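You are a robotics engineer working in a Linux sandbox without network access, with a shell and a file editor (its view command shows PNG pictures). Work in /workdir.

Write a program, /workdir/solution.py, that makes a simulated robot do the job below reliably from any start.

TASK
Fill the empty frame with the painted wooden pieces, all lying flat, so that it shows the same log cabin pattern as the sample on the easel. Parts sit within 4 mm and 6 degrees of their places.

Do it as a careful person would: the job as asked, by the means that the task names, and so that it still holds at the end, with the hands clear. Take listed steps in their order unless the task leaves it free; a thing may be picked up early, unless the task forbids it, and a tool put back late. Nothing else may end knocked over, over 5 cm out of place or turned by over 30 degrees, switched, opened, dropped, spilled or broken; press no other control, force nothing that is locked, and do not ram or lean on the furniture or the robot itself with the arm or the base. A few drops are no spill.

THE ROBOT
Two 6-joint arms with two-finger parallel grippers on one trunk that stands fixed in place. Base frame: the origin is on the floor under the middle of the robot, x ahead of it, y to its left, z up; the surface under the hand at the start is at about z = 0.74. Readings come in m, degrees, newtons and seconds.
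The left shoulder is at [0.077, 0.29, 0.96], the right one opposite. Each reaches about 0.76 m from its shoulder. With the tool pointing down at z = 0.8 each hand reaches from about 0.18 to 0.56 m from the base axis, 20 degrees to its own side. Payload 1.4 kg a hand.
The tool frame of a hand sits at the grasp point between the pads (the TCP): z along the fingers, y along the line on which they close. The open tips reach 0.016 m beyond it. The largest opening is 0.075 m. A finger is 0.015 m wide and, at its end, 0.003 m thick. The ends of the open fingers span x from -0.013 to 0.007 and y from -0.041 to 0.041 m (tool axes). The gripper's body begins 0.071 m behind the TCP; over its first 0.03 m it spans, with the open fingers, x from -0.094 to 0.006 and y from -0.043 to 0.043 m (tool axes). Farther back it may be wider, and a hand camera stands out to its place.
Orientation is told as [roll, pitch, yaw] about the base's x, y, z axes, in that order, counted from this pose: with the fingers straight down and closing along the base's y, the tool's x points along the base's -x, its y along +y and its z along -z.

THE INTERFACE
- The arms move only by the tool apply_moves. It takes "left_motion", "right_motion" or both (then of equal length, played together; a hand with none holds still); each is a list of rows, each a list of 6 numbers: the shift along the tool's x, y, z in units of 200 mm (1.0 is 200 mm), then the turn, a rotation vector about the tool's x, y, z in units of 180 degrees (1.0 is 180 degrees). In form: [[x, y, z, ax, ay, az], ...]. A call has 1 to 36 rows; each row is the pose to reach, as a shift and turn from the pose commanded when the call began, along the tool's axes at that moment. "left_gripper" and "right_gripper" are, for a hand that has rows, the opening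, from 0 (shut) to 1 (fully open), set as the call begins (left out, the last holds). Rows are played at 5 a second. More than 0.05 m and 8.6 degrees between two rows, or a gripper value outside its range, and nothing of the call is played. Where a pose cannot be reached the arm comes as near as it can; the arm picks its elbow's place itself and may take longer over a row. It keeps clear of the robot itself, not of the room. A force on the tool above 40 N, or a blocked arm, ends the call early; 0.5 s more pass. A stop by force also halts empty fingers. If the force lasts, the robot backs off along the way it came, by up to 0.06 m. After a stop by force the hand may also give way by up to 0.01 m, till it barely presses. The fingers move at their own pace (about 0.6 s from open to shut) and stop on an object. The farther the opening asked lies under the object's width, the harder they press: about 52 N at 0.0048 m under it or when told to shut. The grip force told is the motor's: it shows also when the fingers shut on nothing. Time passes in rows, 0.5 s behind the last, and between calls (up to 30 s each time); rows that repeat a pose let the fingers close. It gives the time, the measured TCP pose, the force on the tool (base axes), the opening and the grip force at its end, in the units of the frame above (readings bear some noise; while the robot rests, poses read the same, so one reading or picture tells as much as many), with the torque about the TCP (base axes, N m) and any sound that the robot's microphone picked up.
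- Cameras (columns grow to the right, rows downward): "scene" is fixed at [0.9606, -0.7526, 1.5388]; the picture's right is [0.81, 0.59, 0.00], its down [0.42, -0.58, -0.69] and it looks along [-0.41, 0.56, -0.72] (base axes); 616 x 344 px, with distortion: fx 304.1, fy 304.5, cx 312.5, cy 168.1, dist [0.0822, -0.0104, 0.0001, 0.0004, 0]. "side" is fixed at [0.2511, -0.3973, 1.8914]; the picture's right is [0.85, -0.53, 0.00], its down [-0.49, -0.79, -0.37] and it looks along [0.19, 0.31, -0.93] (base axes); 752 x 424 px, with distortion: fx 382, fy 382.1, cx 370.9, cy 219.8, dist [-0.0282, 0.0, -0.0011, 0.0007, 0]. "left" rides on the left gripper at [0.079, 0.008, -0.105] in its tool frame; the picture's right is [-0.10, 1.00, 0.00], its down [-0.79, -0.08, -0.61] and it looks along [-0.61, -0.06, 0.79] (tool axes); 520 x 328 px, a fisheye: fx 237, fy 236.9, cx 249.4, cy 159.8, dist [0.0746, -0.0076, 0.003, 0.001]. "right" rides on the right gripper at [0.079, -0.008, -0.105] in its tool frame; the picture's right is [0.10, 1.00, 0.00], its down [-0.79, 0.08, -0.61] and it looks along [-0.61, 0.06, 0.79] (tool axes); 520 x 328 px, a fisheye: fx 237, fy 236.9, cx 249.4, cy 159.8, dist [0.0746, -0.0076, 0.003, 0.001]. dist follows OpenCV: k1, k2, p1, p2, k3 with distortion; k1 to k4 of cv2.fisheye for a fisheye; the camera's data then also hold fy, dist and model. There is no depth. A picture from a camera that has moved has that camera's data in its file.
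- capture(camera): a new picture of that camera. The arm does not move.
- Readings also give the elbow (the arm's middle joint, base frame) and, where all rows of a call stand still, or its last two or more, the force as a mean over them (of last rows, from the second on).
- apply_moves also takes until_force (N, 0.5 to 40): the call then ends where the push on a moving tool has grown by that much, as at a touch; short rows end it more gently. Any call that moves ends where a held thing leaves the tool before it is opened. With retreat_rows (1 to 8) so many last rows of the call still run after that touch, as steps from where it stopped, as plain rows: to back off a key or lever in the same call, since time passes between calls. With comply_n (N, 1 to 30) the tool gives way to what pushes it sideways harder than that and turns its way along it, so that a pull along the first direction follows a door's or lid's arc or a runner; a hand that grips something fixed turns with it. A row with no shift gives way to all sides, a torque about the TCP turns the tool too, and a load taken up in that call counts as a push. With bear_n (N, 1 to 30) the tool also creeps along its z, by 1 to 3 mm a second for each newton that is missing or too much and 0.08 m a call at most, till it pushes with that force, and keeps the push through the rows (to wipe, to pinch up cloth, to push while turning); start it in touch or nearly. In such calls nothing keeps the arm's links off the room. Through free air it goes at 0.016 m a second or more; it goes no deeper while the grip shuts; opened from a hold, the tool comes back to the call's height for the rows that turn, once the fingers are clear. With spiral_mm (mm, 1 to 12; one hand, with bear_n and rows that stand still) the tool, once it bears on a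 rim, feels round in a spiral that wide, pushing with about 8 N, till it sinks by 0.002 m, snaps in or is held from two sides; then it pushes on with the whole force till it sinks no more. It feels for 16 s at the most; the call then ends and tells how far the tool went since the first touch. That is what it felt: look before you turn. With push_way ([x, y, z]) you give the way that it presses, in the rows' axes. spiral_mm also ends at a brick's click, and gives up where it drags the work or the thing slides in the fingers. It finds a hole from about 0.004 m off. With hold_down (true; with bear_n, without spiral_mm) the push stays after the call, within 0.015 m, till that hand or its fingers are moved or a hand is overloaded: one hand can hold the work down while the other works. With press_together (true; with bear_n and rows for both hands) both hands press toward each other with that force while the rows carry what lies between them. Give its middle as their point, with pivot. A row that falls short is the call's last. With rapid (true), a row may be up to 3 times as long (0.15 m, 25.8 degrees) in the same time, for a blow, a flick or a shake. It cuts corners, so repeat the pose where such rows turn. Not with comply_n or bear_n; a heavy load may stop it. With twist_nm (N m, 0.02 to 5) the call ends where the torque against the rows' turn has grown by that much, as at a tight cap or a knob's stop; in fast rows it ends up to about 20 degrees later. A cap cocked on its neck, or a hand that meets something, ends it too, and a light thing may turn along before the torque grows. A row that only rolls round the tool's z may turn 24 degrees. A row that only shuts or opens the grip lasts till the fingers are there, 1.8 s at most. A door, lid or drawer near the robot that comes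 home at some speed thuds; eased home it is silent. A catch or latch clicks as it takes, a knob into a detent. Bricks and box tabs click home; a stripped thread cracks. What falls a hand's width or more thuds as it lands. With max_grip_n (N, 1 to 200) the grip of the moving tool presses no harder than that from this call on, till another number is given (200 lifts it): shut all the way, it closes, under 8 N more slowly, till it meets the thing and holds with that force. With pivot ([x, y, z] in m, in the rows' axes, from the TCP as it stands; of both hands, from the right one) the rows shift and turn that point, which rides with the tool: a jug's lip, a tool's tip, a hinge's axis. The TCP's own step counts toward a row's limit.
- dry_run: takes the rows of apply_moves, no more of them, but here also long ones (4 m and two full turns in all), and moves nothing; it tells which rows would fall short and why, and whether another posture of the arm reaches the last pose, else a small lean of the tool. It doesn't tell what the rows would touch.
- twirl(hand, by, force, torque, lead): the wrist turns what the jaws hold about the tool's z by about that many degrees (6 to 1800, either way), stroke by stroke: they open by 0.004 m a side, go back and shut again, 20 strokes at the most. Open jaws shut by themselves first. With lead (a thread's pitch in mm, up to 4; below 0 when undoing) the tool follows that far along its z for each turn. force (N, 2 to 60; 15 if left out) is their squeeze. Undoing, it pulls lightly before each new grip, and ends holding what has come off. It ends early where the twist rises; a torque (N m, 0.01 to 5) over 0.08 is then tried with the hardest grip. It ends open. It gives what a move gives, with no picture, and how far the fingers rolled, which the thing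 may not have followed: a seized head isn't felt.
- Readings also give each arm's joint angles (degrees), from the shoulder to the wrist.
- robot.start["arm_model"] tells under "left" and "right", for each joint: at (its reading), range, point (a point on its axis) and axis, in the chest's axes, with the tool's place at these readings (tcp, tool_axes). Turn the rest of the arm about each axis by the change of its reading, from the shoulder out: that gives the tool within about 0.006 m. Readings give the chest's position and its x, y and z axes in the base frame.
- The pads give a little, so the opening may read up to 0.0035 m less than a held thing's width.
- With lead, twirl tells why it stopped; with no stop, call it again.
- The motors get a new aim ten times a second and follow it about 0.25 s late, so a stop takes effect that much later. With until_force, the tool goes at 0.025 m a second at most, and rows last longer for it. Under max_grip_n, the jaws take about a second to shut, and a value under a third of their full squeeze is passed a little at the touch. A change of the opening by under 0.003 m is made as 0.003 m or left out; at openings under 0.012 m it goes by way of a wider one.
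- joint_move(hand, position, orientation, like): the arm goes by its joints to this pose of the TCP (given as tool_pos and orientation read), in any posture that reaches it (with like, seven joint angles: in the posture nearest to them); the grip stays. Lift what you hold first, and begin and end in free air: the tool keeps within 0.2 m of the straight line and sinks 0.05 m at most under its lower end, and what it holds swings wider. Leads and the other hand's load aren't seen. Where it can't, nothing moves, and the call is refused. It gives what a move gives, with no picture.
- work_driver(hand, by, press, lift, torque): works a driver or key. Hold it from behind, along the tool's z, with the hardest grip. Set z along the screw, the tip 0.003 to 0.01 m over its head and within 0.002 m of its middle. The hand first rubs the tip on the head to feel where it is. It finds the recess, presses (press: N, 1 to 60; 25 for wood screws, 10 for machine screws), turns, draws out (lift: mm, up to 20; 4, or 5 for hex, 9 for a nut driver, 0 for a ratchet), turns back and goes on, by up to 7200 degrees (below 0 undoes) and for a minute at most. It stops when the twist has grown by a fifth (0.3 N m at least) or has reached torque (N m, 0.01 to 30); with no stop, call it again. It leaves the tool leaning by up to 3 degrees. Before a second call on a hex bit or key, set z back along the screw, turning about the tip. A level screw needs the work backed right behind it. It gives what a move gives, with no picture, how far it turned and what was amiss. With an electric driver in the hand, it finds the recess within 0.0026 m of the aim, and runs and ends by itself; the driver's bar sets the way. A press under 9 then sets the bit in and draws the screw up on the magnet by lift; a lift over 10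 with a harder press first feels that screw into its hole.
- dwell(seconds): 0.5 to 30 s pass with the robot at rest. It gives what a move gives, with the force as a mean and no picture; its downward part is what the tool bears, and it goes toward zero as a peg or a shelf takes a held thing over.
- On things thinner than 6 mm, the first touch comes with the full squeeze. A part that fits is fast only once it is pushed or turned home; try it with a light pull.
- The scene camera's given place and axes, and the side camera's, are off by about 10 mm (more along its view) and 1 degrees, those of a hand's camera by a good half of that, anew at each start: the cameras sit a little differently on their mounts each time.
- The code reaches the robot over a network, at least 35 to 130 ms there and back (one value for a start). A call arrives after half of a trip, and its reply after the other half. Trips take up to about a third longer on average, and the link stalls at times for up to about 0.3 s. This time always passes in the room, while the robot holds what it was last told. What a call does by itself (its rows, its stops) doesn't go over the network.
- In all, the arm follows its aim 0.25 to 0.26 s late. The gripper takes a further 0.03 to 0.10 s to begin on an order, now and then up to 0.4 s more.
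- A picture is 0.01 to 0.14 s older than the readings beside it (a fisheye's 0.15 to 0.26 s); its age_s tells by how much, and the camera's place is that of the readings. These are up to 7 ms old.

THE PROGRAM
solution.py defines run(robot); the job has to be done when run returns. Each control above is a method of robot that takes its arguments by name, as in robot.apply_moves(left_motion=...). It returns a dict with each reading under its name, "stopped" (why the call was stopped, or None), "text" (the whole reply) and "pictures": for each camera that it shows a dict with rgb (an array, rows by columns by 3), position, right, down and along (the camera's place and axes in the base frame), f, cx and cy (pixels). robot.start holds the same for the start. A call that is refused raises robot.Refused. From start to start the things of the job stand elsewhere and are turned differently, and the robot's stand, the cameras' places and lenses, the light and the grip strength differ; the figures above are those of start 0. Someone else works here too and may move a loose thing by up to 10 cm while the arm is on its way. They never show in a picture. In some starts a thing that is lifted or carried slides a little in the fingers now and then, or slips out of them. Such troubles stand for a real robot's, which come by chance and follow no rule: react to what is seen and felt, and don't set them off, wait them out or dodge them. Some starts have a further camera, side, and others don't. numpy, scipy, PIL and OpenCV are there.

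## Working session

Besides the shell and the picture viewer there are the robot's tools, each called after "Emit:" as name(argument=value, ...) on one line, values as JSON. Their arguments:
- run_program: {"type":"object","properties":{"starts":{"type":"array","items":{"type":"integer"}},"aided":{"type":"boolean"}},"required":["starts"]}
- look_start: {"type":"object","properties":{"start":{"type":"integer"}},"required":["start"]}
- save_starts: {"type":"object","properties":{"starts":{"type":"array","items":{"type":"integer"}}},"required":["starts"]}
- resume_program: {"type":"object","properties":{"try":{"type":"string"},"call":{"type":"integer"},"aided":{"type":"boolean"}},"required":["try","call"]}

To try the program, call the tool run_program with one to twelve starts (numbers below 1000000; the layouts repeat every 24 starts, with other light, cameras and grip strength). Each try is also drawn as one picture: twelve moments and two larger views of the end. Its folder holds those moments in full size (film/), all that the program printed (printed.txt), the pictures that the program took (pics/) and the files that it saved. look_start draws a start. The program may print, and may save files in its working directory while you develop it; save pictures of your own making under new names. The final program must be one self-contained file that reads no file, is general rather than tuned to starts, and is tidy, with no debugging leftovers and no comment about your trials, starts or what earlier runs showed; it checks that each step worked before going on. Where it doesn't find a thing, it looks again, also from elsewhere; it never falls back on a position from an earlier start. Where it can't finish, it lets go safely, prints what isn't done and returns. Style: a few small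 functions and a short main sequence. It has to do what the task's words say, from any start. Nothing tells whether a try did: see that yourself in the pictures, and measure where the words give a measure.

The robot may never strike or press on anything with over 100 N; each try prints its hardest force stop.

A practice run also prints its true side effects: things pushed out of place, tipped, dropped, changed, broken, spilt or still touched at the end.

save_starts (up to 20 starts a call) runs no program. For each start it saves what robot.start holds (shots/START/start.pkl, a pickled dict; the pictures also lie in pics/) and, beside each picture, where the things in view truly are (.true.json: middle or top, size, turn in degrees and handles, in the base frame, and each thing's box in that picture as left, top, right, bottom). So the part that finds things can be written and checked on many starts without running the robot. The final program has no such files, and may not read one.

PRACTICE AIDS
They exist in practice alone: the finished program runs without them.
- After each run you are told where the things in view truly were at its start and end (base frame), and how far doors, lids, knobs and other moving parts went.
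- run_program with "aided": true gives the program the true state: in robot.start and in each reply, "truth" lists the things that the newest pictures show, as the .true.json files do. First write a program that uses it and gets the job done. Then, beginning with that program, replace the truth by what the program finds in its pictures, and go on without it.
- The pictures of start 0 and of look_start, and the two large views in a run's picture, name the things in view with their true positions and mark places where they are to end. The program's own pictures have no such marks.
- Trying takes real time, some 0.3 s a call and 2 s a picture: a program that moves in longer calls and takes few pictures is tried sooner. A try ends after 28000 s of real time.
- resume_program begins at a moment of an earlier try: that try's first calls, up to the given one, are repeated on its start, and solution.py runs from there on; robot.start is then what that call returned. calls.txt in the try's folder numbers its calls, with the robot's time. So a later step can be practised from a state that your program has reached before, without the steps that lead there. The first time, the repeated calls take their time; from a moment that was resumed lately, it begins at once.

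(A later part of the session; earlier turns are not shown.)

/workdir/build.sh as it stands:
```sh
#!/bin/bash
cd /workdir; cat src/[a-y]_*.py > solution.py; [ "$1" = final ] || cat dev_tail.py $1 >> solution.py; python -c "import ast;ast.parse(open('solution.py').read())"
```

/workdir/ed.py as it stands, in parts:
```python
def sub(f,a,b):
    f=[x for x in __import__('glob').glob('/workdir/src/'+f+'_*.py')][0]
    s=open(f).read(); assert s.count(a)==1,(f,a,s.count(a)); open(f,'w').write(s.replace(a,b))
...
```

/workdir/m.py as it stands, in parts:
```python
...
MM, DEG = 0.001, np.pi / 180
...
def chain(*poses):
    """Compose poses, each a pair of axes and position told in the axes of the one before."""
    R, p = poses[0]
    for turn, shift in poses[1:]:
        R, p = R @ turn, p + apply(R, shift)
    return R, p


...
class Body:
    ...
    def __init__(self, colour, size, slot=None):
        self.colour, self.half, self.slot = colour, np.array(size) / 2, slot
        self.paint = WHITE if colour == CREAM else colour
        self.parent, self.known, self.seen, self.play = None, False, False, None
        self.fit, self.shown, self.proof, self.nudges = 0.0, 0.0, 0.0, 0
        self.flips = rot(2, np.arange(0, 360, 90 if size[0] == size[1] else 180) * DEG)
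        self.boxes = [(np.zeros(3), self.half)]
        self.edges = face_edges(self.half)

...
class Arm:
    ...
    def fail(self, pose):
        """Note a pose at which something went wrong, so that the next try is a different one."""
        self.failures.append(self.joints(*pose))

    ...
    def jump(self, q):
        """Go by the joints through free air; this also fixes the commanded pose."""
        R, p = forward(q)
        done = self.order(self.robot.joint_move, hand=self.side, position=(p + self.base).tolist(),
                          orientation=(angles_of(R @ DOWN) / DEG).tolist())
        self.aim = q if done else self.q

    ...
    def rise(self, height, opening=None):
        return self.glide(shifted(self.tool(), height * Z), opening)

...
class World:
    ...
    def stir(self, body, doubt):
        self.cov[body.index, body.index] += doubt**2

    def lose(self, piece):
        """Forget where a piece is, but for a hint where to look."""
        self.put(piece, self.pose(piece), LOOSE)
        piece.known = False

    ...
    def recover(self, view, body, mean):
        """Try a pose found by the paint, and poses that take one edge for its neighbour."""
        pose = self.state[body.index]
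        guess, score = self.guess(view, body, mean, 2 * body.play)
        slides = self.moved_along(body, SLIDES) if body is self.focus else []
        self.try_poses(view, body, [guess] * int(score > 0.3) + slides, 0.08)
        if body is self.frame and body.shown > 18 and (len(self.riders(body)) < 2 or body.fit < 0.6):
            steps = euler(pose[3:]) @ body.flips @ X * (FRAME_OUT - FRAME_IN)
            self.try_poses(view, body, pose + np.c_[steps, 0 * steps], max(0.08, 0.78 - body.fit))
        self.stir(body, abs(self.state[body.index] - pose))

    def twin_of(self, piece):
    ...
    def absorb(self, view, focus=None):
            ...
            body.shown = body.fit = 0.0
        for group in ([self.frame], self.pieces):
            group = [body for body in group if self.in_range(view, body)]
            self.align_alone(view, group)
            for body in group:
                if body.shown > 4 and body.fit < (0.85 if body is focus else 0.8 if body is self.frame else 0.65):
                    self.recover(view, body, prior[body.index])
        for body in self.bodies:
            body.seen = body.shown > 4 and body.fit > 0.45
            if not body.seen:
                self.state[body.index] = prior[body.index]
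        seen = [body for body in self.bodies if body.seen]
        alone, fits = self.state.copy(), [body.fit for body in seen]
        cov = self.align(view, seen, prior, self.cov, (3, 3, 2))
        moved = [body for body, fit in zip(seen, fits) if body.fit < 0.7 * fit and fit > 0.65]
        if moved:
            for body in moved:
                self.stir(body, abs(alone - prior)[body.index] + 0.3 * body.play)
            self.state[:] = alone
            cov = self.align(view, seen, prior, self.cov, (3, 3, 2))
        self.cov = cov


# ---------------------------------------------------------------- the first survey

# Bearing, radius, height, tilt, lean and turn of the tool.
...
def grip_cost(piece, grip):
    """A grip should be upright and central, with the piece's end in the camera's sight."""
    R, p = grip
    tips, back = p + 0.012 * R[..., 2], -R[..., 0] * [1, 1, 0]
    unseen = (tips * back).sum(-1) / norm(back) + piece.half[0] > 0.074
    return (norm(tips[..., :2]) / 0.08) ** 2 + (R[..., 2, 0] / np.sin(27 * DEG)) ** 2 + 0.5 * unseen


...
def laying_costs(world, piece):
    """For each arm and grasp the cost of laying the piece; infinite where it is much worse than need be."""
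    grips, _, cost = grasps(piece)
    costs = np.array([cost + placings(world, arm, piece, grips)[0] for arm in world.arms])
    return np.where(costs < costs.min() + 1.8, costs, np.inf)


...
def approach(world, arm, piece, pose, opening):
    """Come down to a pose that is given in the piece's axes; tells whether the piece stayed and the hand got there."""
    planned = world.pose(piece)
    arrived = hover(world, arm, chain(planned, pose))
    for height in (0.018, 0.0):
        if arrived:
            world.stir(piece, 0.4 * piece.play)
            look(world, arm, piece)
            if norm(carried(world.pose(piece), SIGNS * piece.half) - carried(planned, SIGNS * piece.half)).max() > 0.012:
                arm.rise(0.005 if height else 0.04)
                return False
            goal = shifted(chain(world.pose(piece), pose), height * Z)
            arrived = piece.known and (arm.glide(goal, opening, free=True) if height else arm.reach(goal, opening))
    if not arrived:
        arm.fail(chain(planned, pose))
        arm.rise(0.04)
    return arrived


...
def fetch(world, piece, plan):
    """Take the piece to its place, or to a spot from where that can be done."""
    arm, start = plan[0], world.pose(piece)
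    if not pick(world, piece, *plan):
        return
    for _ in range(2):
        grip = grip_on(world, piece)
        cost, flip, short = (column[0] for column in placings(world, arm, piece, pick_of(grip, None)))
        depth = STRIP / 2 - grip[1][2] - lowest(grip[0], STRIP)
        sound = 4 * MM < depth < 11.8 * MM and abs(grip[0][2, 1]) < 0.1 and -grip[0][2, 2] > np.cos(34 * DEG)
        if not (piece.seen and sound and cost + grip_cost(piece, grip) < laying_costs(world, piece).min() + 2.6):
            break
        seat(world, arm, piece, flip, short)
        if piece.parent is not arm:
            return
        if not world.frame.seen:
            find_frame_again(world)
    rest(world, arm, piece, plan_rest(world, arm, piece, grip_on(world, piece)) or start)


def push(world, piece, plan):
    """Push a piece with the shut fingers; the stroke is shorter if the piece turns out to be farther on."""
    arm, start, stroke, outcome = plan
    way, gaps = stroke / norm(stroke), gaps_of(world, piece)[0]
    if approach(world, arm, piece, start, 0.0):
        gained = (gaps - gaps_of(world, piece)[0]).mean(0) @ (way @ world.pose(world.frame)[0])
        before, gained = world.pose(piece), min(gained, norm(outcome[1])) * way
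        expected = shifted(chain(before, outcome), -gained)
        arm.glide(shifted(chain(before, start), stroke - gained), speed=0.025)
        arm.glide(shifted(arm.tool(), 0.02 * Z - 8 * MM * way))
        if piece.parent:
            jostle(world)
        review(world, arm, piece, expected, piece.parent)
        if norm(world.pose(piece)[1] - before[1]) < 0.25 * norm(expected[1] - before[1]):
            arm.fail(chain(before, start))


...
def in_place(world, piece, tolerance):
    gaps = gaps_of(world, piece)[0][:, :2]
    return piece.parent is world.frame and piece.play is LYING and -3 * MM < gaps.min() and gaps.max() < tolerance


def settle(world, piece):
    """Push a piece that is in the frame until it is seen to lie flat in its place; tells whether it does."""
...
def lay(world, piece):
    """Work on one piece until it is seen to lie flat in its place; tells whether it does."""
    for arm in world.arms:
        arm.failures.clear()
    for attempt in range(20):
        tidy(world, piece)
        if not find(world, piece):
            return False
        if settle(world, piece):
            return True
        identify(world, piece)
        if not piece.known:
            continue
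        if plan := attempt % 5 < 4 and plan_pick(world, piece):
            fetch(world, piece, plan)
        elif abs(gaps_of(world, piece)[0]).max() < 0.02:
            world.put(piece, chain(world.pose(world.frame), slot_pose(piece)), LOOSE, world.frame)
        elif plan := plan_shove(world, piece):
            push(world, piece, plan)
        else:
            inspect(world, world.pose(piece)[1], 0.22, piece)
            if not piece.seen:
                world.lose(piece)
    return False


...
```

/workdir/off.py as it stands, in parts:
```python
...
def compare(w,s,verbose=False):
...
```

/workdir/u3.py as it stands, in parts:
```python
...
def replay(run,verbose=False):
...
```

```bash
cd /workdir && export OMP_NUM_THREADS=1 OPENBLAS_NUM_THREADS=1 && cat > u4.py <<'E'
import re,glob
for f in sorted(glob.glob('runs/03[2-4]*/log.txt')):
    if '122' in f: continue
    L=[l for l in open(f) if 'glide' not in l and 'odd' not in l and 'shut' not in l]
    lp=None
    for i,l in enumerate(L):
        if re.search(r'\] pick',l): lp=l
        if '-> pick True' in l and 'held 0' in L[i-1]:
            print(f[5:-8],re.sub(r'\s+',' ',lp.split('pick')[1].replace('piece of ','')),re.sub(r'\s+',' ',L[i-1].split(']')[0][-5:]+L[i-1].split('held')[1]),L[i+1].split()[2])
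E
python u4.py
```

```text
032_start78  left cream 144 mm tilt -30 roll -19 along 49  2 l13 0 0.00 [ 31.2 0. -41.6] [ 0. -30.2 180. ]  rest
032_start78  right purple 144 mm tilt -50 roll 0 along 53  0 l31 0 0.00 [ 25.2 0. -45.7] [ 0. -50.6 -180. ]  rest
032_start78  right pink 108 mm tilt -40 roll 0 along 55  1 l44 0 0.00 [ 32.3 -0. -43.1] [ 0. -40.4 180. ]  rest
032_start80  right blue 108 mm tilt 50 roll 0 along -41  2 l69 0 0.00 [ 18.5 -0. -37.9] [-0. 49.8 -0. ]  rest
032_start80  left purple 126 mm tilt -40 roll -17 along 64   l163 0 0.00 [ 33.9 0. -56.8] [ 0. -40.6 180. ]  rest
032_start81  left teal 180 mm tilt -50 roll -14 along 92  83 l9 0 0.00 [ 45.4 0. -80.7] [ -0. -50.3 180. ]  rest
032_start81  right white 36 mm tilt -50 roll 0 along 20  4 l98 0 0.00 [ 6. 0. -22.] [ 0. -49.9 180. ]  rest
032_start83  left red 36 mm tilt -40 roll 0 along 19  6 l99 0 0.00 [ 7.8 0. -20.4] [ 0. -40.2 180. ]  rest
032_start83  left white 54 mm tilt -50 roll -8 along 29   l117 0 0.00 [ 10.1 0. -29.1] [ 0. -50. -180.]  rest
032_start83  right yellow 90 mm tilt 30 roll 0 along -42   l136 0 0.00 [ 29.3 0. -33.8] [ 0. 29.8 0. ]  rest
032_start83  right pink 126 mm tilt 30 roll 0 along -42   l155 0 0.00 [ 30.5 0. -34.2] [ 0. 29.7 -0. ]  rest
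032_start83  right cream 162 mm tilt 50 roll 0 along -83   l174 0 0.00 [ 46. -0. -68.5] [ 0. 50.2 -0. ]  rest
032_start87  right cream 144 mm tilt 50 roll -8 along -74  9 l10 0 0.00 [ 39. -0. -66.2] [-0. 50.1 0. ]  rest
032_start87  right green 72 mm tilt 40 roll -17 along -37   l170 0 0.00 [ 11.5 0. -37.2] [ 0. 40.9 0. ]  rest
032_start87  right white 54 mm tilt -40 roll 0 along 28   l208 0 0.00 [ 15.1 -0. -25.4] [ 0. -39.9 180. ]  rest
032_start87  right green 54 mm tilt 40 roll -9 along -21   l224 0 0.00 [ 7. 0. -23.2] [ 0. 40.2 -0. ]  rest
032_start87  right blue 90 mm tilt 50 roll -14 along -47   l256 0 0.00 [ 17.9 0. -45.5] [-0. 50.2 -0. ]  rest
032_start88  right pink 108 mm tilt -40 roll -9 along 55  0 l44 0 0.00 [ 33.1 0. -45.2] [ 0. -40.5 -180. ]  rest
032_start88  right white 36 mm tilt 50 roll -8 along -20  9 l95 0 0.00 [ 2.7 0. -23.5] [-0. 50.2 -0. ]  rest
032_start88  left purple 126 mm tilt 40 roll 0 along -64   l162 0 0.00 [ 39.5 0. -47.9] [-0. 40.5 0. ]  rest
032_start92  right white 36 mm tilt 40 roll 0 along -19   l102 0 0.00 [ 8.2 -0. -19.1] [ 0. 40.1 -0. ]  rest
032_start96  right teal 180 mm tilt 30 roll 0 along -87  57 l3 0 0.00 [ 67.6 0. -57.1] [-0. 29.9 -0. ]  rest
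032_start96  left cream 144 mm tilt 40 roll 0 along -73  9 l28 0 0.00 [ 50.1 0. -53.6] [-0. 40. -0.]  rest
032_start96  right pink 108 mm tilt -50 roll -14 along 25  1 l72 0 0.00 [ 1.9 -0. -27.5] [ -0. -50.2 180. ]  rest
032_start96  right teal 162 mm tilt 50 roll 0 along -59   l230 0 0.00 [ 30.1 -0. -50.2] [ 0. 50.4 0. ]  rest
033_start101  right pink 108 mm tilt 50 roll -8 along -56  8 l28 0 0.00 [ 26.2 0. -49.2] [-0. 50.1 -0. ]  rest
033_start101  left green 72 mm tilt -50 roll 0 along 19  7 l58 0 0.00 [ 4.6 0. -19.8] [ 0. -50. 180.]  rest
033_start101  left cream 162 mm tilt -40 roll 0 along 82   l132 0 0.00 [ 53.9 0. -62.1] [ 0. -40.1 180. ]  rest
033_start103  right white 36 mm tilt -40 roll 0 along 19   l104 0 0.00 [ 4.3 -0. -20.5] [ 0. -40.2 180. ]  rest
033_start103  left yellow 90 mm tilt 0 roll 0 along -9   l157 0 0.45 [ -9.8 0. -15.4] [ 0. -0. -180.]  rest
033_start103  left blue 90 mm tilt 40 roll -17 along -46   l183 0 0.00 [ 20.5 0. -43.9] [-0. 40.5 0. ]  rest
033_start108  right blue 108 mm tilt 50 roll 0 along -25  7 l47 0 0.00 [ 9.4 0. -24.6] [ 0. 49.7 0. ]  rest
033_start109  left purple 126 mm tilt 40 roll -9 along -64   l163 0 0.00 [ 42.6 0. -49.2] [-0. 40. -0.]  rest
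033_start109  right cream 162 mm tilt -30 roll 0 along 69   l175 0 0.00 [ 54.3 -0. -48.6] [ 0. -29.3 180. ]  rest
033_start111  right cream 144 mm tilt 50 roll -8 along -74  6 l13 0 0.00 [ 34.9 0. -65.4] [ 0. 50.2 -0. ]  rest
033_start111  right green 72 mm tilt 50 roll 0 along -29  6 l83 0 0.00 [ 10.2 0. -27.1] [ 0. 50.3 -0. ]  rest
033_start111  right green 54 mm tilt 40 roll -9 along -21   l143 0 0.00 [ 5.7 0. -23.9] [ 0. 40.5 0. ]  rest
033_start111  left blue 90 mm tilt 50 roll 0 along -47   l170 0 0.00 [ 23.7 -0. -41.3] [-0. 50.1 0. ]  rest
033_start117  left teal 180 mm tilt 0 roll 0 along 18  5 l14 0 0.65 [ 20.1 -0. -15.1] [ 0. 0.3 180. ]  rest
033_start87  right cream 144 mm tilt 50 roll -8 along -74  3 l26 0 0.00 [ 40.1 0. -63.9] [-0. 50. -0.]  rest
033_start87  right green 72 mm tilt 50 roll 0 along -9   l110 0 0.00 [ 0.5 0. -11.6] [ 0. 50.3 -0. ]  rest
033_start87  right white 54 mm tilt -40 roll 0 along 21   l141 0 0.00 [ 10.6 -0. -20. ] [ 0. -39.7 -180. ]  rest
033_start87  left blue 90 mm tilt 50 roll -14 along -47   l183 0 0.00 [ 15.1 0. -47.1] [-0. 50.5 -0. ]  rest
033_start98  left red 36 mm tilt 50 roll 0 along -13  1 l92 0 0.00 [ 2.6 0. -13.8] [ 0. 50.5 0. ]  rest
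033_start99  left red 36 mm tilt 40 roll 0 along -11  5 l77 0 0.00 [ 0.1 0. -15.6] [-0. 40.2 -0. ]  rest
033_start99  right yellow 90 mm tilt 40 roll 0 along -46   l103 0 0.00 [ 27.5 -0. -37. ] [-0. 40.2 -0. ]  rest
034_start114  right white 36 mm tilt -50 roll -14 along 20  7 l77 0 0.00 [ 2.4 0. -24.4] [ 0. -50.1 180. ]  rest
034_start114  left red 36 mm tilt -40 roll 0 along 19  4 l89 0 0.00 [ 8.7 -0. -19.9] [ 0. -39.7 180. ]  rest
034_start115  left cream 144 mm tilt -50 roll -8 along 74  8 l13 0 0.00 [ 38.9 -0. -64.8] [ 0. -49.9 180. ]  rest
034_start115  left green 72 mm tilt -50 roll 0 along 29  3 l75 0 0.00 [ 12.7 0. -26.5] [ -0. -49.9 180. ]  rest
034_start118  right cream 144 mm tilt 30 roll 0 along -51  1 l18 0 0.00 [ 37.3 0. -39.6] [ 0. 30. -0.]  rest
034_start119  right teal 180 mm tilt 10 roll -0 along 16  66 l6 0 0.37 [ 19.3 0. -12.7] [ 0. 10.4 -180. ]  rest
034_start119  left red 36 mm tilt -40 roll 0 along 19  8 l94 0 0.00 [ 8.7 -0. -19.7] [ 0. -40. 180.]  rest
034_start119  left white 54 mm tilt -50 roll 0 along 29   l106 0 0.00 [ 13.8 0. -27.6] [ 0. -50. -180.]  rest
034_start119  right teal 162 mm tilt 40 roll 0 along -82   l173 0 0.00 [ 55.1 0. -60.1] [-0. 40. 0.]  rest
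034_start120  right teal 180 mm tilt 30 roll 0 along -87  67 l5 0 0.00 [ 66.8 0. -58.5] [-0. 30.1 -0. ]  rest
034_start120  left cream 144 mm tilt 40 roll 0 along -73  8 l18 0 0.00 [ 49.9 -0. -54.4] [ 0. 39.9 -0. ]  rest
034_start120  right pink 108 mm tilt -30 roll -19 along 53  1 l39 0 0.00 [ 37.9 -0. -40.3] [ 0. -30.4 180. ]  rest
034_start120  right teal 162 mm tilt 50 roll 0 along -59   l158 0 0.00 [ 31.5 0. -49.7] [ 0. 50.3 0. ]  rest
034_start123  left red 36 mm tilt -40 roll 0 along 11  8 l68 0 0.00 [ 2.7 -0. -14.6] [ 0. -40. -180.]  rest
034_start123  right yellow 90 mm tilt 40 roll 0 along -46  1 l98 0 0.00 [ 26.9 0. -37.9] [-0. 40.4 0. ]  rest
034_start127  right white 36 mm tilt -40 roll 0 along 19  5 l97 0 0.00 [ 4.5 -0. -19.2] [ 0. -40.3 180. ]  rest
034_start127  left blue 90 mm tilt 40 roll -17 along -46   l151 0 0.00 [ 18.5 -0. -44.2] [-0. 40.6 -0. ]  rest
034_start135  right cream 144 mm tilt 50 roll -8 along -74  7 l14 0 0.00 [ 37.1 0. -65.1] [-0. 49.8 -0. ]  rest
034_start135  right green 72 mm tilt 50 roll 0 along -19  5 l92 0 0.00 [ 3.5 0. -19.2] [ 0. 49.7 0. ]  rest
034_start135  right white 54 mm tilt -40 roll 0 along 21   l119 0 0.00 [ 9.4 -0. -22.5] [ 0. -39.9 180. ]  rest
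034_start135  right green 54 mm tilt 30 roll 0 along -24   l134 0 0.00 [ 9.4 0. -26.2] [ 0. 30.1 0. ]  rest
034_start135  right blue 90 mm tilt 50 roll 0 along -47   l153 0 0.00 [ 22.9 0. -41.1] [-0. 50.3 -0. ]  rest
034_start140  right white 36 mm tilt 40 roll 0 along -19   l102 0 0.00 [ 8.9 0. -18.7] [ 0. 39.9 -0. ]  rest
034_start141  left teal 180 mm tilt 0 roll 0 along 18  61 l5 0 0.76 [ 16.4 -0. -16.5] [ 0. -0.4 -180. ]  rest
034_start141  right purple 144 mm tilt 0 roll 0 along 0  3 l34 0 0.27 [ -0.2 -0. -17.1] [ 0. -0.2 -0. ]  rest
```

```bash
cd /workdir && export OMP_NUM_THREADS=1 OPENBLAS_NUM_THREADS=1 && cat ed.py && python - <<'E'
from ed import *
sub('b','''        self.parent, self.known, self.seen, self.play = None, False, False, None
''','''        self.parent, self.witness, self.known, self.seen, self.play = None, None, False, False, None
''')
sub('e','''    def lose(self, piece):''','''    def allow_jump(self, arm, body, jump):
        """A body shows away from its estimate: it has moved, or this arm is off against the other, with all that it saw last."""
        self.stir(body, abs(jump))
        if body.parent is None and body.witness not in (None, arm):
            drift = np.zeros(len(self.state))
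            for index in [arm.index[12:]] + [other.index for other in self.bodies if other.parent is None and other.witness is arm]:
                drift[index[:2]] = jump[:2]
            self.cov += np.outer(drift, drift)

    def lose(self, piece):''')
sub('e','''        self.stir(body, abs(self.state[body.index] - pose))
''','''        self.allow_jump(view.arm, body, self.state[body.index] - pose)
''')
sub('e','''            body.seen = body.shown > 4 and body.fit > 0.45
''','''            body.seen = body.shown > (2.5 if body.parent is arm else 4) and body.fit > 0.45
''')
sub('e','''                self.stir(body, abs(alone - prior)[body.index] + 0.3 * body.play)
''','''                self.allow_jump(arm, body, (alone - prior)[body.index])
                self.stir(body, 0.3 * body.play)
''')
sub('e','''        self.cov = cov

''','''        self.cov = cov
        for body in seen:
            body.witness = arm

''')
E
python u3.py 034_start141
```

```text
def sub(f,a,b):
    f=[x for x in __import__('glob').glob('/workdir/src/'+f+'_*.py')][0]
    s=open(f).read(); assert s.count(a)==1,(f,a,s.count(a)); open(f,'w').write(s.replace(a,b))
def fn(f,name,new):
    """replace a whole def"""
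    import re
    f=[x for x in __import__('glob').glob('/workdir/src/'+f+'_*.py')][0]
    L=open(f).read().split('\n'); i=[k for k,l in enumerate(L) if re.match(r'\s*def '+name+r'\(',l)]; assert len(i)==1,(name,i); i=i[0]
    ind=len(L[i])-len(L[i].lstrip()); j=i+1
    while j<len(L) and (not L[j].strip() or len(L[j])-len(L[j].lstrip())>ind): j+=1
    while not L[j-1].strip(): j-=1
    if not new:
        while j<len(L) and not L[j].strip(): j+=1
    open(f,'w').write('\n'.join(L[:i]+(new.strip('\n').split('\n') if new else [])+L[j:]))
1 r frame 0 0.00 0 [395. -70.] seen 5 / 5 []
2 r frame 0 0.00 0 [395. -70.] seen 4 / 4 [('blu108', 6), ('tea162', 6)]
3 r frame 1 0.89 15 [393.98 -69.46] seen 7 / 7 [('red36', 7)]
4 r frame 1 0.91 22 [394.02 -69.53] seen 7 / 7 [('yel72', 12)]
5 r frame 1 0.87 11 [394.   -69.57] seen 8 / 8 []
6 r frame 1 0.82 40 [394.13 -69.5 ] seen 4 / 4 []
7 r frame 1 0.90 33 [395.71 -69.14] seen 5 / 5 [('pur126', 12), ('tea180', 6)]
8 r frame 1 0.91 30 [395.79 -69.13] seen 4 / 4 []
9 r frame 1 0.84 25 [395.79 -69.17] seen 6 / 6 []
10 r frame 1 0.78 31 [395.75 -69.22] seen 6 / 6 []
11 r frame 0 0.00 0 [395.75 -69.23] seen 5 / 5 []
12 l frame 0 0.00 0 [396.16 -68.73] seen 3 / 3 [('pur126', 20)]
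13 l frame 0 0.00 0 [396.19 -68.79] seen 1 / 1 []
14 l frame 0 0.00 0 [396.62 -68.31] seen 7 / 7 [('yel72', 14), ('blu90', 8), ('pur126', 7), ('tea180', 6)]
15 l frame 1 0.62 7 [396.38 -68.21] seen 9 / 9 [('red36', 11)]
16 l frame 0 0.00 0 [396.32 -68.23] seen 5 / 5 []
17 l frame 0 0.00 0 [396.27 -68.22] seen 3 / 3 []
18 l frame 1 0.81 26 [395.61 -80.64] seen 4 / 5 []
19 l frame 1 0.85 40 [395.28 -80.52] seen 5 / 5 []
20 l frame 0 0.00 0 [395.31 -80.59] seen 6 / 6 []
21 l frame 0 0.00 0 [395.28 -80.61] seen 7 / 7 []
22 l frame 0 0.00 0 [395.28 -80.59] seen 3 / 3 []
23 r frame 0 0.00 0 [395.28 -80.59] seen 5 / 5 []
24 r frame 0 0.00 0 [395.28 -80.59] seen 4 / 4 []
25 r frame 1 0.91 15 [395.81 -77.99] seen 7 / 7 [('whi36', 11), ('yel90', 10), ('blu108', 10), ('pin108', 9), ('pin126', 10), ('pur144', 10), ('cre162', 10), ('tea162', 10)]
26 r frame 1 0.94 22 [395.81 -79.93] seen 7 / 7 []
27 r frame 1 0.87 11 [395.77 -80.02] seen 8 / 8 []
28 r frame 1 0.81 40 [395.83 -79.83] seen 4 / 4 []
29 r frame 1 0.90 33 [395.39 -80.54] seen 4 / 4 []
30 r frame 1 0.92 30 [395.47 -80.45] seen 4 / 4 []
31 r frame 1 0.85 24 [395.49 -80.47] seen 6 / 6 []
32 r frame 1 0.78 31 [395.45 -80.55] seen 6 / 6 []
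33 r frame 0 0.00 0 [395.44 -80.59] seen 5 / 5 []
34 l frame 0 0.00 0 [395.44 -80.59] seen 2 / 2 []
35 l frame 0 0.00 0 [395.44 -80.59] seen 1 / 1 []
36 l frame 0 0.00 0 [395.5  -81.01] seen 6 / 6 []
37 l frame 1 0.85 6 [395.35 -80.61] seen 9 / 9 []
38 l frame 0 0.00 0 [395.31 -80.7 ] seen 5 / 5 []
39 l frame 0 0.00 0 [395.36 -80.65] seen 3 / 3 []
40 l frame 1 0.79 23 [395.31 -80.48] seen 4 / 4 []
41 l frame 1 0.85 40 [395.27 -80.54] seen 5 / 5 []
42 l frame 0 0.00 0 [395.24 -80.51] seen 6 / 6 []
43 l frame 0 0.00 0 [395.22 -80.53] seen 7 / 7 []
44 l frame 0 0.00 0 [395.22 -80.51] seen 3 / 3 []
141 missing [] [] shift [-9.31 -1.3 ] rot 0.57 err med 1.0 max 2.9 frame 0.4 yaw rms 0.41 scale 0.0039 sample [ 0.73 -0.22  0.85] [-8. 60.]
[-0.04  1.05 -1.63  2.18 -2.9   0.17] [ -5.84  -8.99 -12.35] [-0.08 -1.39 -0.1 ] [-0.66 -2.53 -6.88] [-0.42 -0.51 -0.27]
[ 0.32  1.16 -2.39  4.42 -0.12  0.85] [ -6.56  -3.94 -14.63] [ 0.18 -0.99  0.16] [-5.94 -9.62 -1.49] [-0.13 -0.43  0.24]
```

```bash
cd /workdir && export OMP_NUM_THREADS=1 OPENBLAS_NUM_THREADS=1 && python - <<'E'
from ed import *
sub('h','''        if not (piece.seen and sound and cost + grip_cost(piece, grip) < laying_costs(world, piece).min() + 2.6):
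            break
''','''        if not cost + grip_cost(piece, grip) < laying_costs(world, piece).min() + 2.6:
            break
        if not (piece.seen and sound):
            arm.fail(chain(start, grip))
            break
''')
sub('h','''                arm.rise(0.005 if height else 0.04)
                return False
''','''                if piece.parent:
                    arm.fail(chain(planned, pose))
                arm.rise(0.005 if height else 0.04)
                return False
''')
sub('h','''        if settle(world, piece):
            return True
        identify''','''        # One that will not quite go home is left for the next pieces to press in.
        if settle(world, piece) or attempt > 3 and in_place(world, piece, 6 * MM):
            return True
        identify''')
E
cat > u5.py <<'E'
from u3 import *
for run in sys.argv[1:]:
    run=run.split('/')[-1]
    try:
        w,V=replay(run); s=int(re.findall(r'\d+',run)[-1]); compare(w,s)
    except Exception as e: print(run,'ERR',repr(e))
    sys.stdout.flush()
E
ls -d runs/03[2-4]* > /tmp/rl; (python u5.py $(sed -n '1~2p' /tmp/rl) > r1.txt 2>&1 &  sleep 3; python u5.py $(sed -n '2~2p' /tmp/rl) > r2.txt 2>&1; wait); cat r1.txt r2.txt | sed 's/sample.*//' | cut -c1-170
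```

```text
73 missing [] [] shift [ -6.78 -10.38] rot -1.40 err med 1.0 max 2.3 frame 0.2 yaw rms 0.47 scale 0.0041 
78 missing [] [] shift [-5.03  5.19] rot 0.32 err med 1.4 max 6.1 frame 0.2 yaw rms 0.40 scale 0.0017 
81 missing [] [] shift [-14.61   1.13] rot 0.54 err med 1.1 max 3.0 frame 0.6 yaw rms 0.70 scale 0.0034 
83 missing [] [] shift [-5.54 23.81] rot 2.17 err med 1.1 max 2.1 frame 0.0 yaw rms 0.38 scale 0.0039 
88 missing [] [] shift [-0.45  6.88] rot 0.42 err med 0.7 max 2.3 frame 0.4 yaw rms 0.33 scale 0.0028 
93 missing [] [] shift [-7.09 10.09] rot 0.27 err med 0.9 max 2.3 frame 0.6 yaw rms 0.43 scale 0.0030 
101 missing [] [] shift [-0.34  3.19] rot 0.79 err med 1.0 max 2.6 frame 0.6 yaw rms 0.44 scale 0.0037 
108 missing [] [] shift [ 0.79 -0.38] rot -0.03 err med 1.0 max 2.0 frame 0.4 yaw rms 0.41 scale 0.0031 
110 missing [] [] shift [-7.93 -1.04] rot -0.11 err med 1.2 max 3.2 frame 0.4 yaw rms 0.33 scale 0.0043 
113 missing [] [] shift [-13.23 -11.94] rot -1.85 err med 1.0 max 2.0 frame 0.1 yaw rms 0.37 scale 0.0032 
69 missing [] [] shift [-10.28   6.06] rot 0.42 err med 0.8 max 2.4 frame 0.5 yaw rms 0.36 scale 0.0031 
98 missing [] [] shift [-5.25 -0.07] rot 0.16 err med 1.3 max 2.1 frame 0.5 yaw rms 0.72 scale 0.0035 
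114 missing [] [] shift [-0.87  3.25] rot -0.17 err med 1.2 max 4.3 frame 0.2 yaw rms 18.78 scale 0.0031 
118 missing [] [] shift [-11.96  -5.96] rot -0.41 err med 1.5 max 2.9 frame 0.1 yaw rms 0.47 scale 0.0046 
120 missing [] [] shift [-15.6  -12.64] rot -1.84 err med 0.9 max 3.2 frame 0.1 yaw rms 0.43 scale 0.0039 
122 missing [] [] shift [-5.8   1.24] rot 0.11 err med 0.9 max 1.9 frame 0.5 yaw rms 0.48 scale 0.0028 
127 missing [] [] shift [ 0.12 -9.64] rot -1.74 err med 1.7 max 9.1 frame 0.6 yaw rms 0.45 scale 0.0024 
140 missing [] [] shift [-16.52   8.31] rot 0.41 err med 1.4 max 2.6 frame 0.5 yaw rms 0.47 scale 0.0047 
76 missing [] [] shift [-6.49 -7.67] rot -0.37 err med 1.0 max 2.1 frame 0.6 yaw rms 0.23 scale 0.0032 
80 missing [] [] shift [-6.53  9.83] rot 1.64 err med 0.7 max 8.4 frame 0.5 yaw rms 0.36 scale 0.0006 
82 missing [] [] shift [-11.15   0.15] rot 0.31 err med 0.9 max 2.0 frame 0.8 yaw rms 0.39 scale 0.0031 
87 missing [] [] shift [ 0.82 -1.27] rot 0.28 err med 1.9 max 330.5 frame 0.3 yaw rms 24.50 scale -0.0634 
92 missing [] [] shift [-14.28   4.19] rot 0.19 err med 1.3 max 2.3 frame 0.4 yaw rms 0.32 scale 0.0043 
96 missing [] [] shift [-12.68  -9.33] rot -1.54 err med 1.1 max 3.4 frame 0.2 yaw rms 0.38 scale 0.0046 
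103 missing [] [] shift [  3.61 -11.23] rot -1.99 err med 1.5 max 7.5 frame 0.6 yaw rms 0.56 scale 0.0030 
109 missing [] [] shift [4.38 0.04] rot -0.27 err med 1.1 max 3.1 frame 0.8 yaw rms 0.39 scale 0.0038 
111 missing [] [] shift [1.59 3.14] rot 0.50 err med 1.7 max 8.2 frame 1.1 yaw rms 0.88 scale -0.0012 
117 missing [] [] shift [-10.99   2.64] rot 0.29 err med 1.2 max 5.2 frame 0.1 yaw rms 0.45 scale 0.0048 
87 missing ['pink0.126'] [] shift [2.87 3.4 ] rot 0.22 err med 1.3 max 8.4 frame 0.8 yaw rms 0.78 scale 0.0000 
99 missing [] [] shift [10.3   9.06] rot 0.69 err med 1.2 max 3.4 frame 0.3 yaw rms 0.35 scale 0.0048 
115 missing [] [] shift [ 2.98 -2.4 ] rot -0.19 err med 1.3 max 2.8 frame 0.2 yaw rms 0.47 scale 0.0051 
119 missing [] [] shift [-5.41 12.78] rot 2.00 err med 1.6 max 4.3 frame 1.0 yaw rms 0.34 scale 0.0044 
121 missing [] [] shift [ -7.58 -11.23] rot -1.48 err med 0.9 max 2.5 frame 0.5 yaw rms 0.35 scale 0.0043 
123 missing [] [] shift [9.41 7.26] rot 0.54 err med 1.1 max 3.1 frame 0.3 yaw rms 0.32 scale 0.0042 
135 missing [] [] shift [ 0.72 -1.82] rot 0.48 err med 1.3 max 258.3 frame 0.9 yaw rms 12.60 scale -0.0139 
141 missing [] [] shift [-9.31 -1.3 ] rot 0.57 err med 1.0 max 2.9 frame 0.4 yaw rms 0.41 scale 0.0039 
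```

```bash
cd /workdir && export OMP_NUM_THREADS=1 OPENBLAS_NUM_THREADS=1 && cat mk.sh && ./mk.sh 2>&1 | tail -30 | cut -c1-200; ./build.sh; cp -r src src_bak_r035
```

```text
#!/bin/bash
cd /workdir; ./build.sh; python -c "import off"; (python mock.py 0 1 2 3 4 5 6 7 8 9 10 11 > m1.txt 2>&1 &  python mock.py 12 13 14 15 16 17 18 19 20 21 22 23 > m2.txt 2>&1; wait); cat m1.txt m2.txt | sed -E 's/ (...[0-9]+):RS\b//g; s/ cre162:R?Sn\b//' | cut -c1-300
0 t1028 cpu12 cre144:~-40/0RS pin108:~40/17RS tea162:~-50/0RS
1 t1206 cpu25 tea180:~0/-22RS cre144:RS110nnn pin108:S90nnn yel72:S70nn whi36:S50nn tea162:~0/-12S
2 t1128 cpu17 cre144:S50nn pur144:~-20/11RS pin108:S30n red36:~0/50R<4>S gre54:~0/12RS
3 t885 cpu11 red36:~-0/-40RS tea162:~-20/-11S
4 t961 cpu12 red36:~0/30S
5 t977 cpu12 pin108:~-50/8RS gre72:~-50/0RS red36:~0/30S whi54:~10/-12RS cre162:~-40/0RSn
6 t1343 cpu22 cre144:(52)d~40/9RS70nn pur144:~-50/0RS pin108:~-40/0RS40n yel72:RS20n yel90:(44)d~-20/-11RS
7 t1186 cpu18 cre144:S50nn pin108:RS30n whi36:~50/0RS blu90:(60)d~-30/19S
8 t1207 cpu24 cre144:S100nnn pin108:S90nnn blu108:~50/0RS yel72:S40n whi36:RS20n pur126:~40/17RS
9 t1279 cpu25 tea180:~-40/-17RS cre144:S100nnn pin108:~0/-12RS60nn blu108:(52)d~40/9RS yel72:~10/-12S70nn whi36:~10/12RS30n
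10 t885 cpu11 pin108:~30/19<2>S
11 t1237 cpu22 cre144:S90nnn pin108:RS60nn yel72:S50nn whi36:RS30n red36:~-0/-40RS whi54:(44)dS cre162:~-40/0RSn
12 t1088 cpu17 cre144:S50nn pin108:S40n blu108:~40/0RS gre72:~10/-12RS red36:~-0/-20S yel90:~0/-12RS
13 t1029 cpu16 cre144:S50nn pur126:(44)d~-40/0RS
14 t1247 cpu21 cre144:RS70nn pur144:~-10/-12RS pin108:S60nn yel72:RS40n whi36:S20n yel90:~-20/-11RS
15 t947 cpu13 cre144:~50/-8RS gre72:(60)d~-50/0RS red36:~-0/-30S whi54:~-40/0RS gre54:(44)dS blu90:~-50/14RS
16 t1248 cpu22 cre144:S80nn pin108:~40/9RS60nn yel72:S40n gre72:~-10/-12RS whi36:~-50/0RS20n pur126:~-40/0RS
17 t1052 cpu15 cre144:S40n pin126:~20/11RS tea162:~0/-12S
18 t1043 cpu14 blu108:~-10/-12RS whi36:(52)d~-50/-8RS red36:~0/40RS whi54:~0/-22S
19 t997 cpu14 cre144:~-50/-8RS30n gre72:~-50/0RS
20 t1375 cpu29 cre144:S130nnnn pin108:S110nnn yel72:RS90nnn whi36:~-50/0RS80nn
21 t881 cpu11 blu108:~0/12S red36:~-0/-20S tea162:~-20/-11S
22 t1048 cpu12 blu90:~-20/-21S pin126:~-0/-22RS
23 t1144 cpu14 tea180:<-10>RS red36:~-0/-50RS whi54:~50/0RS tea162:~-40/0RS
```

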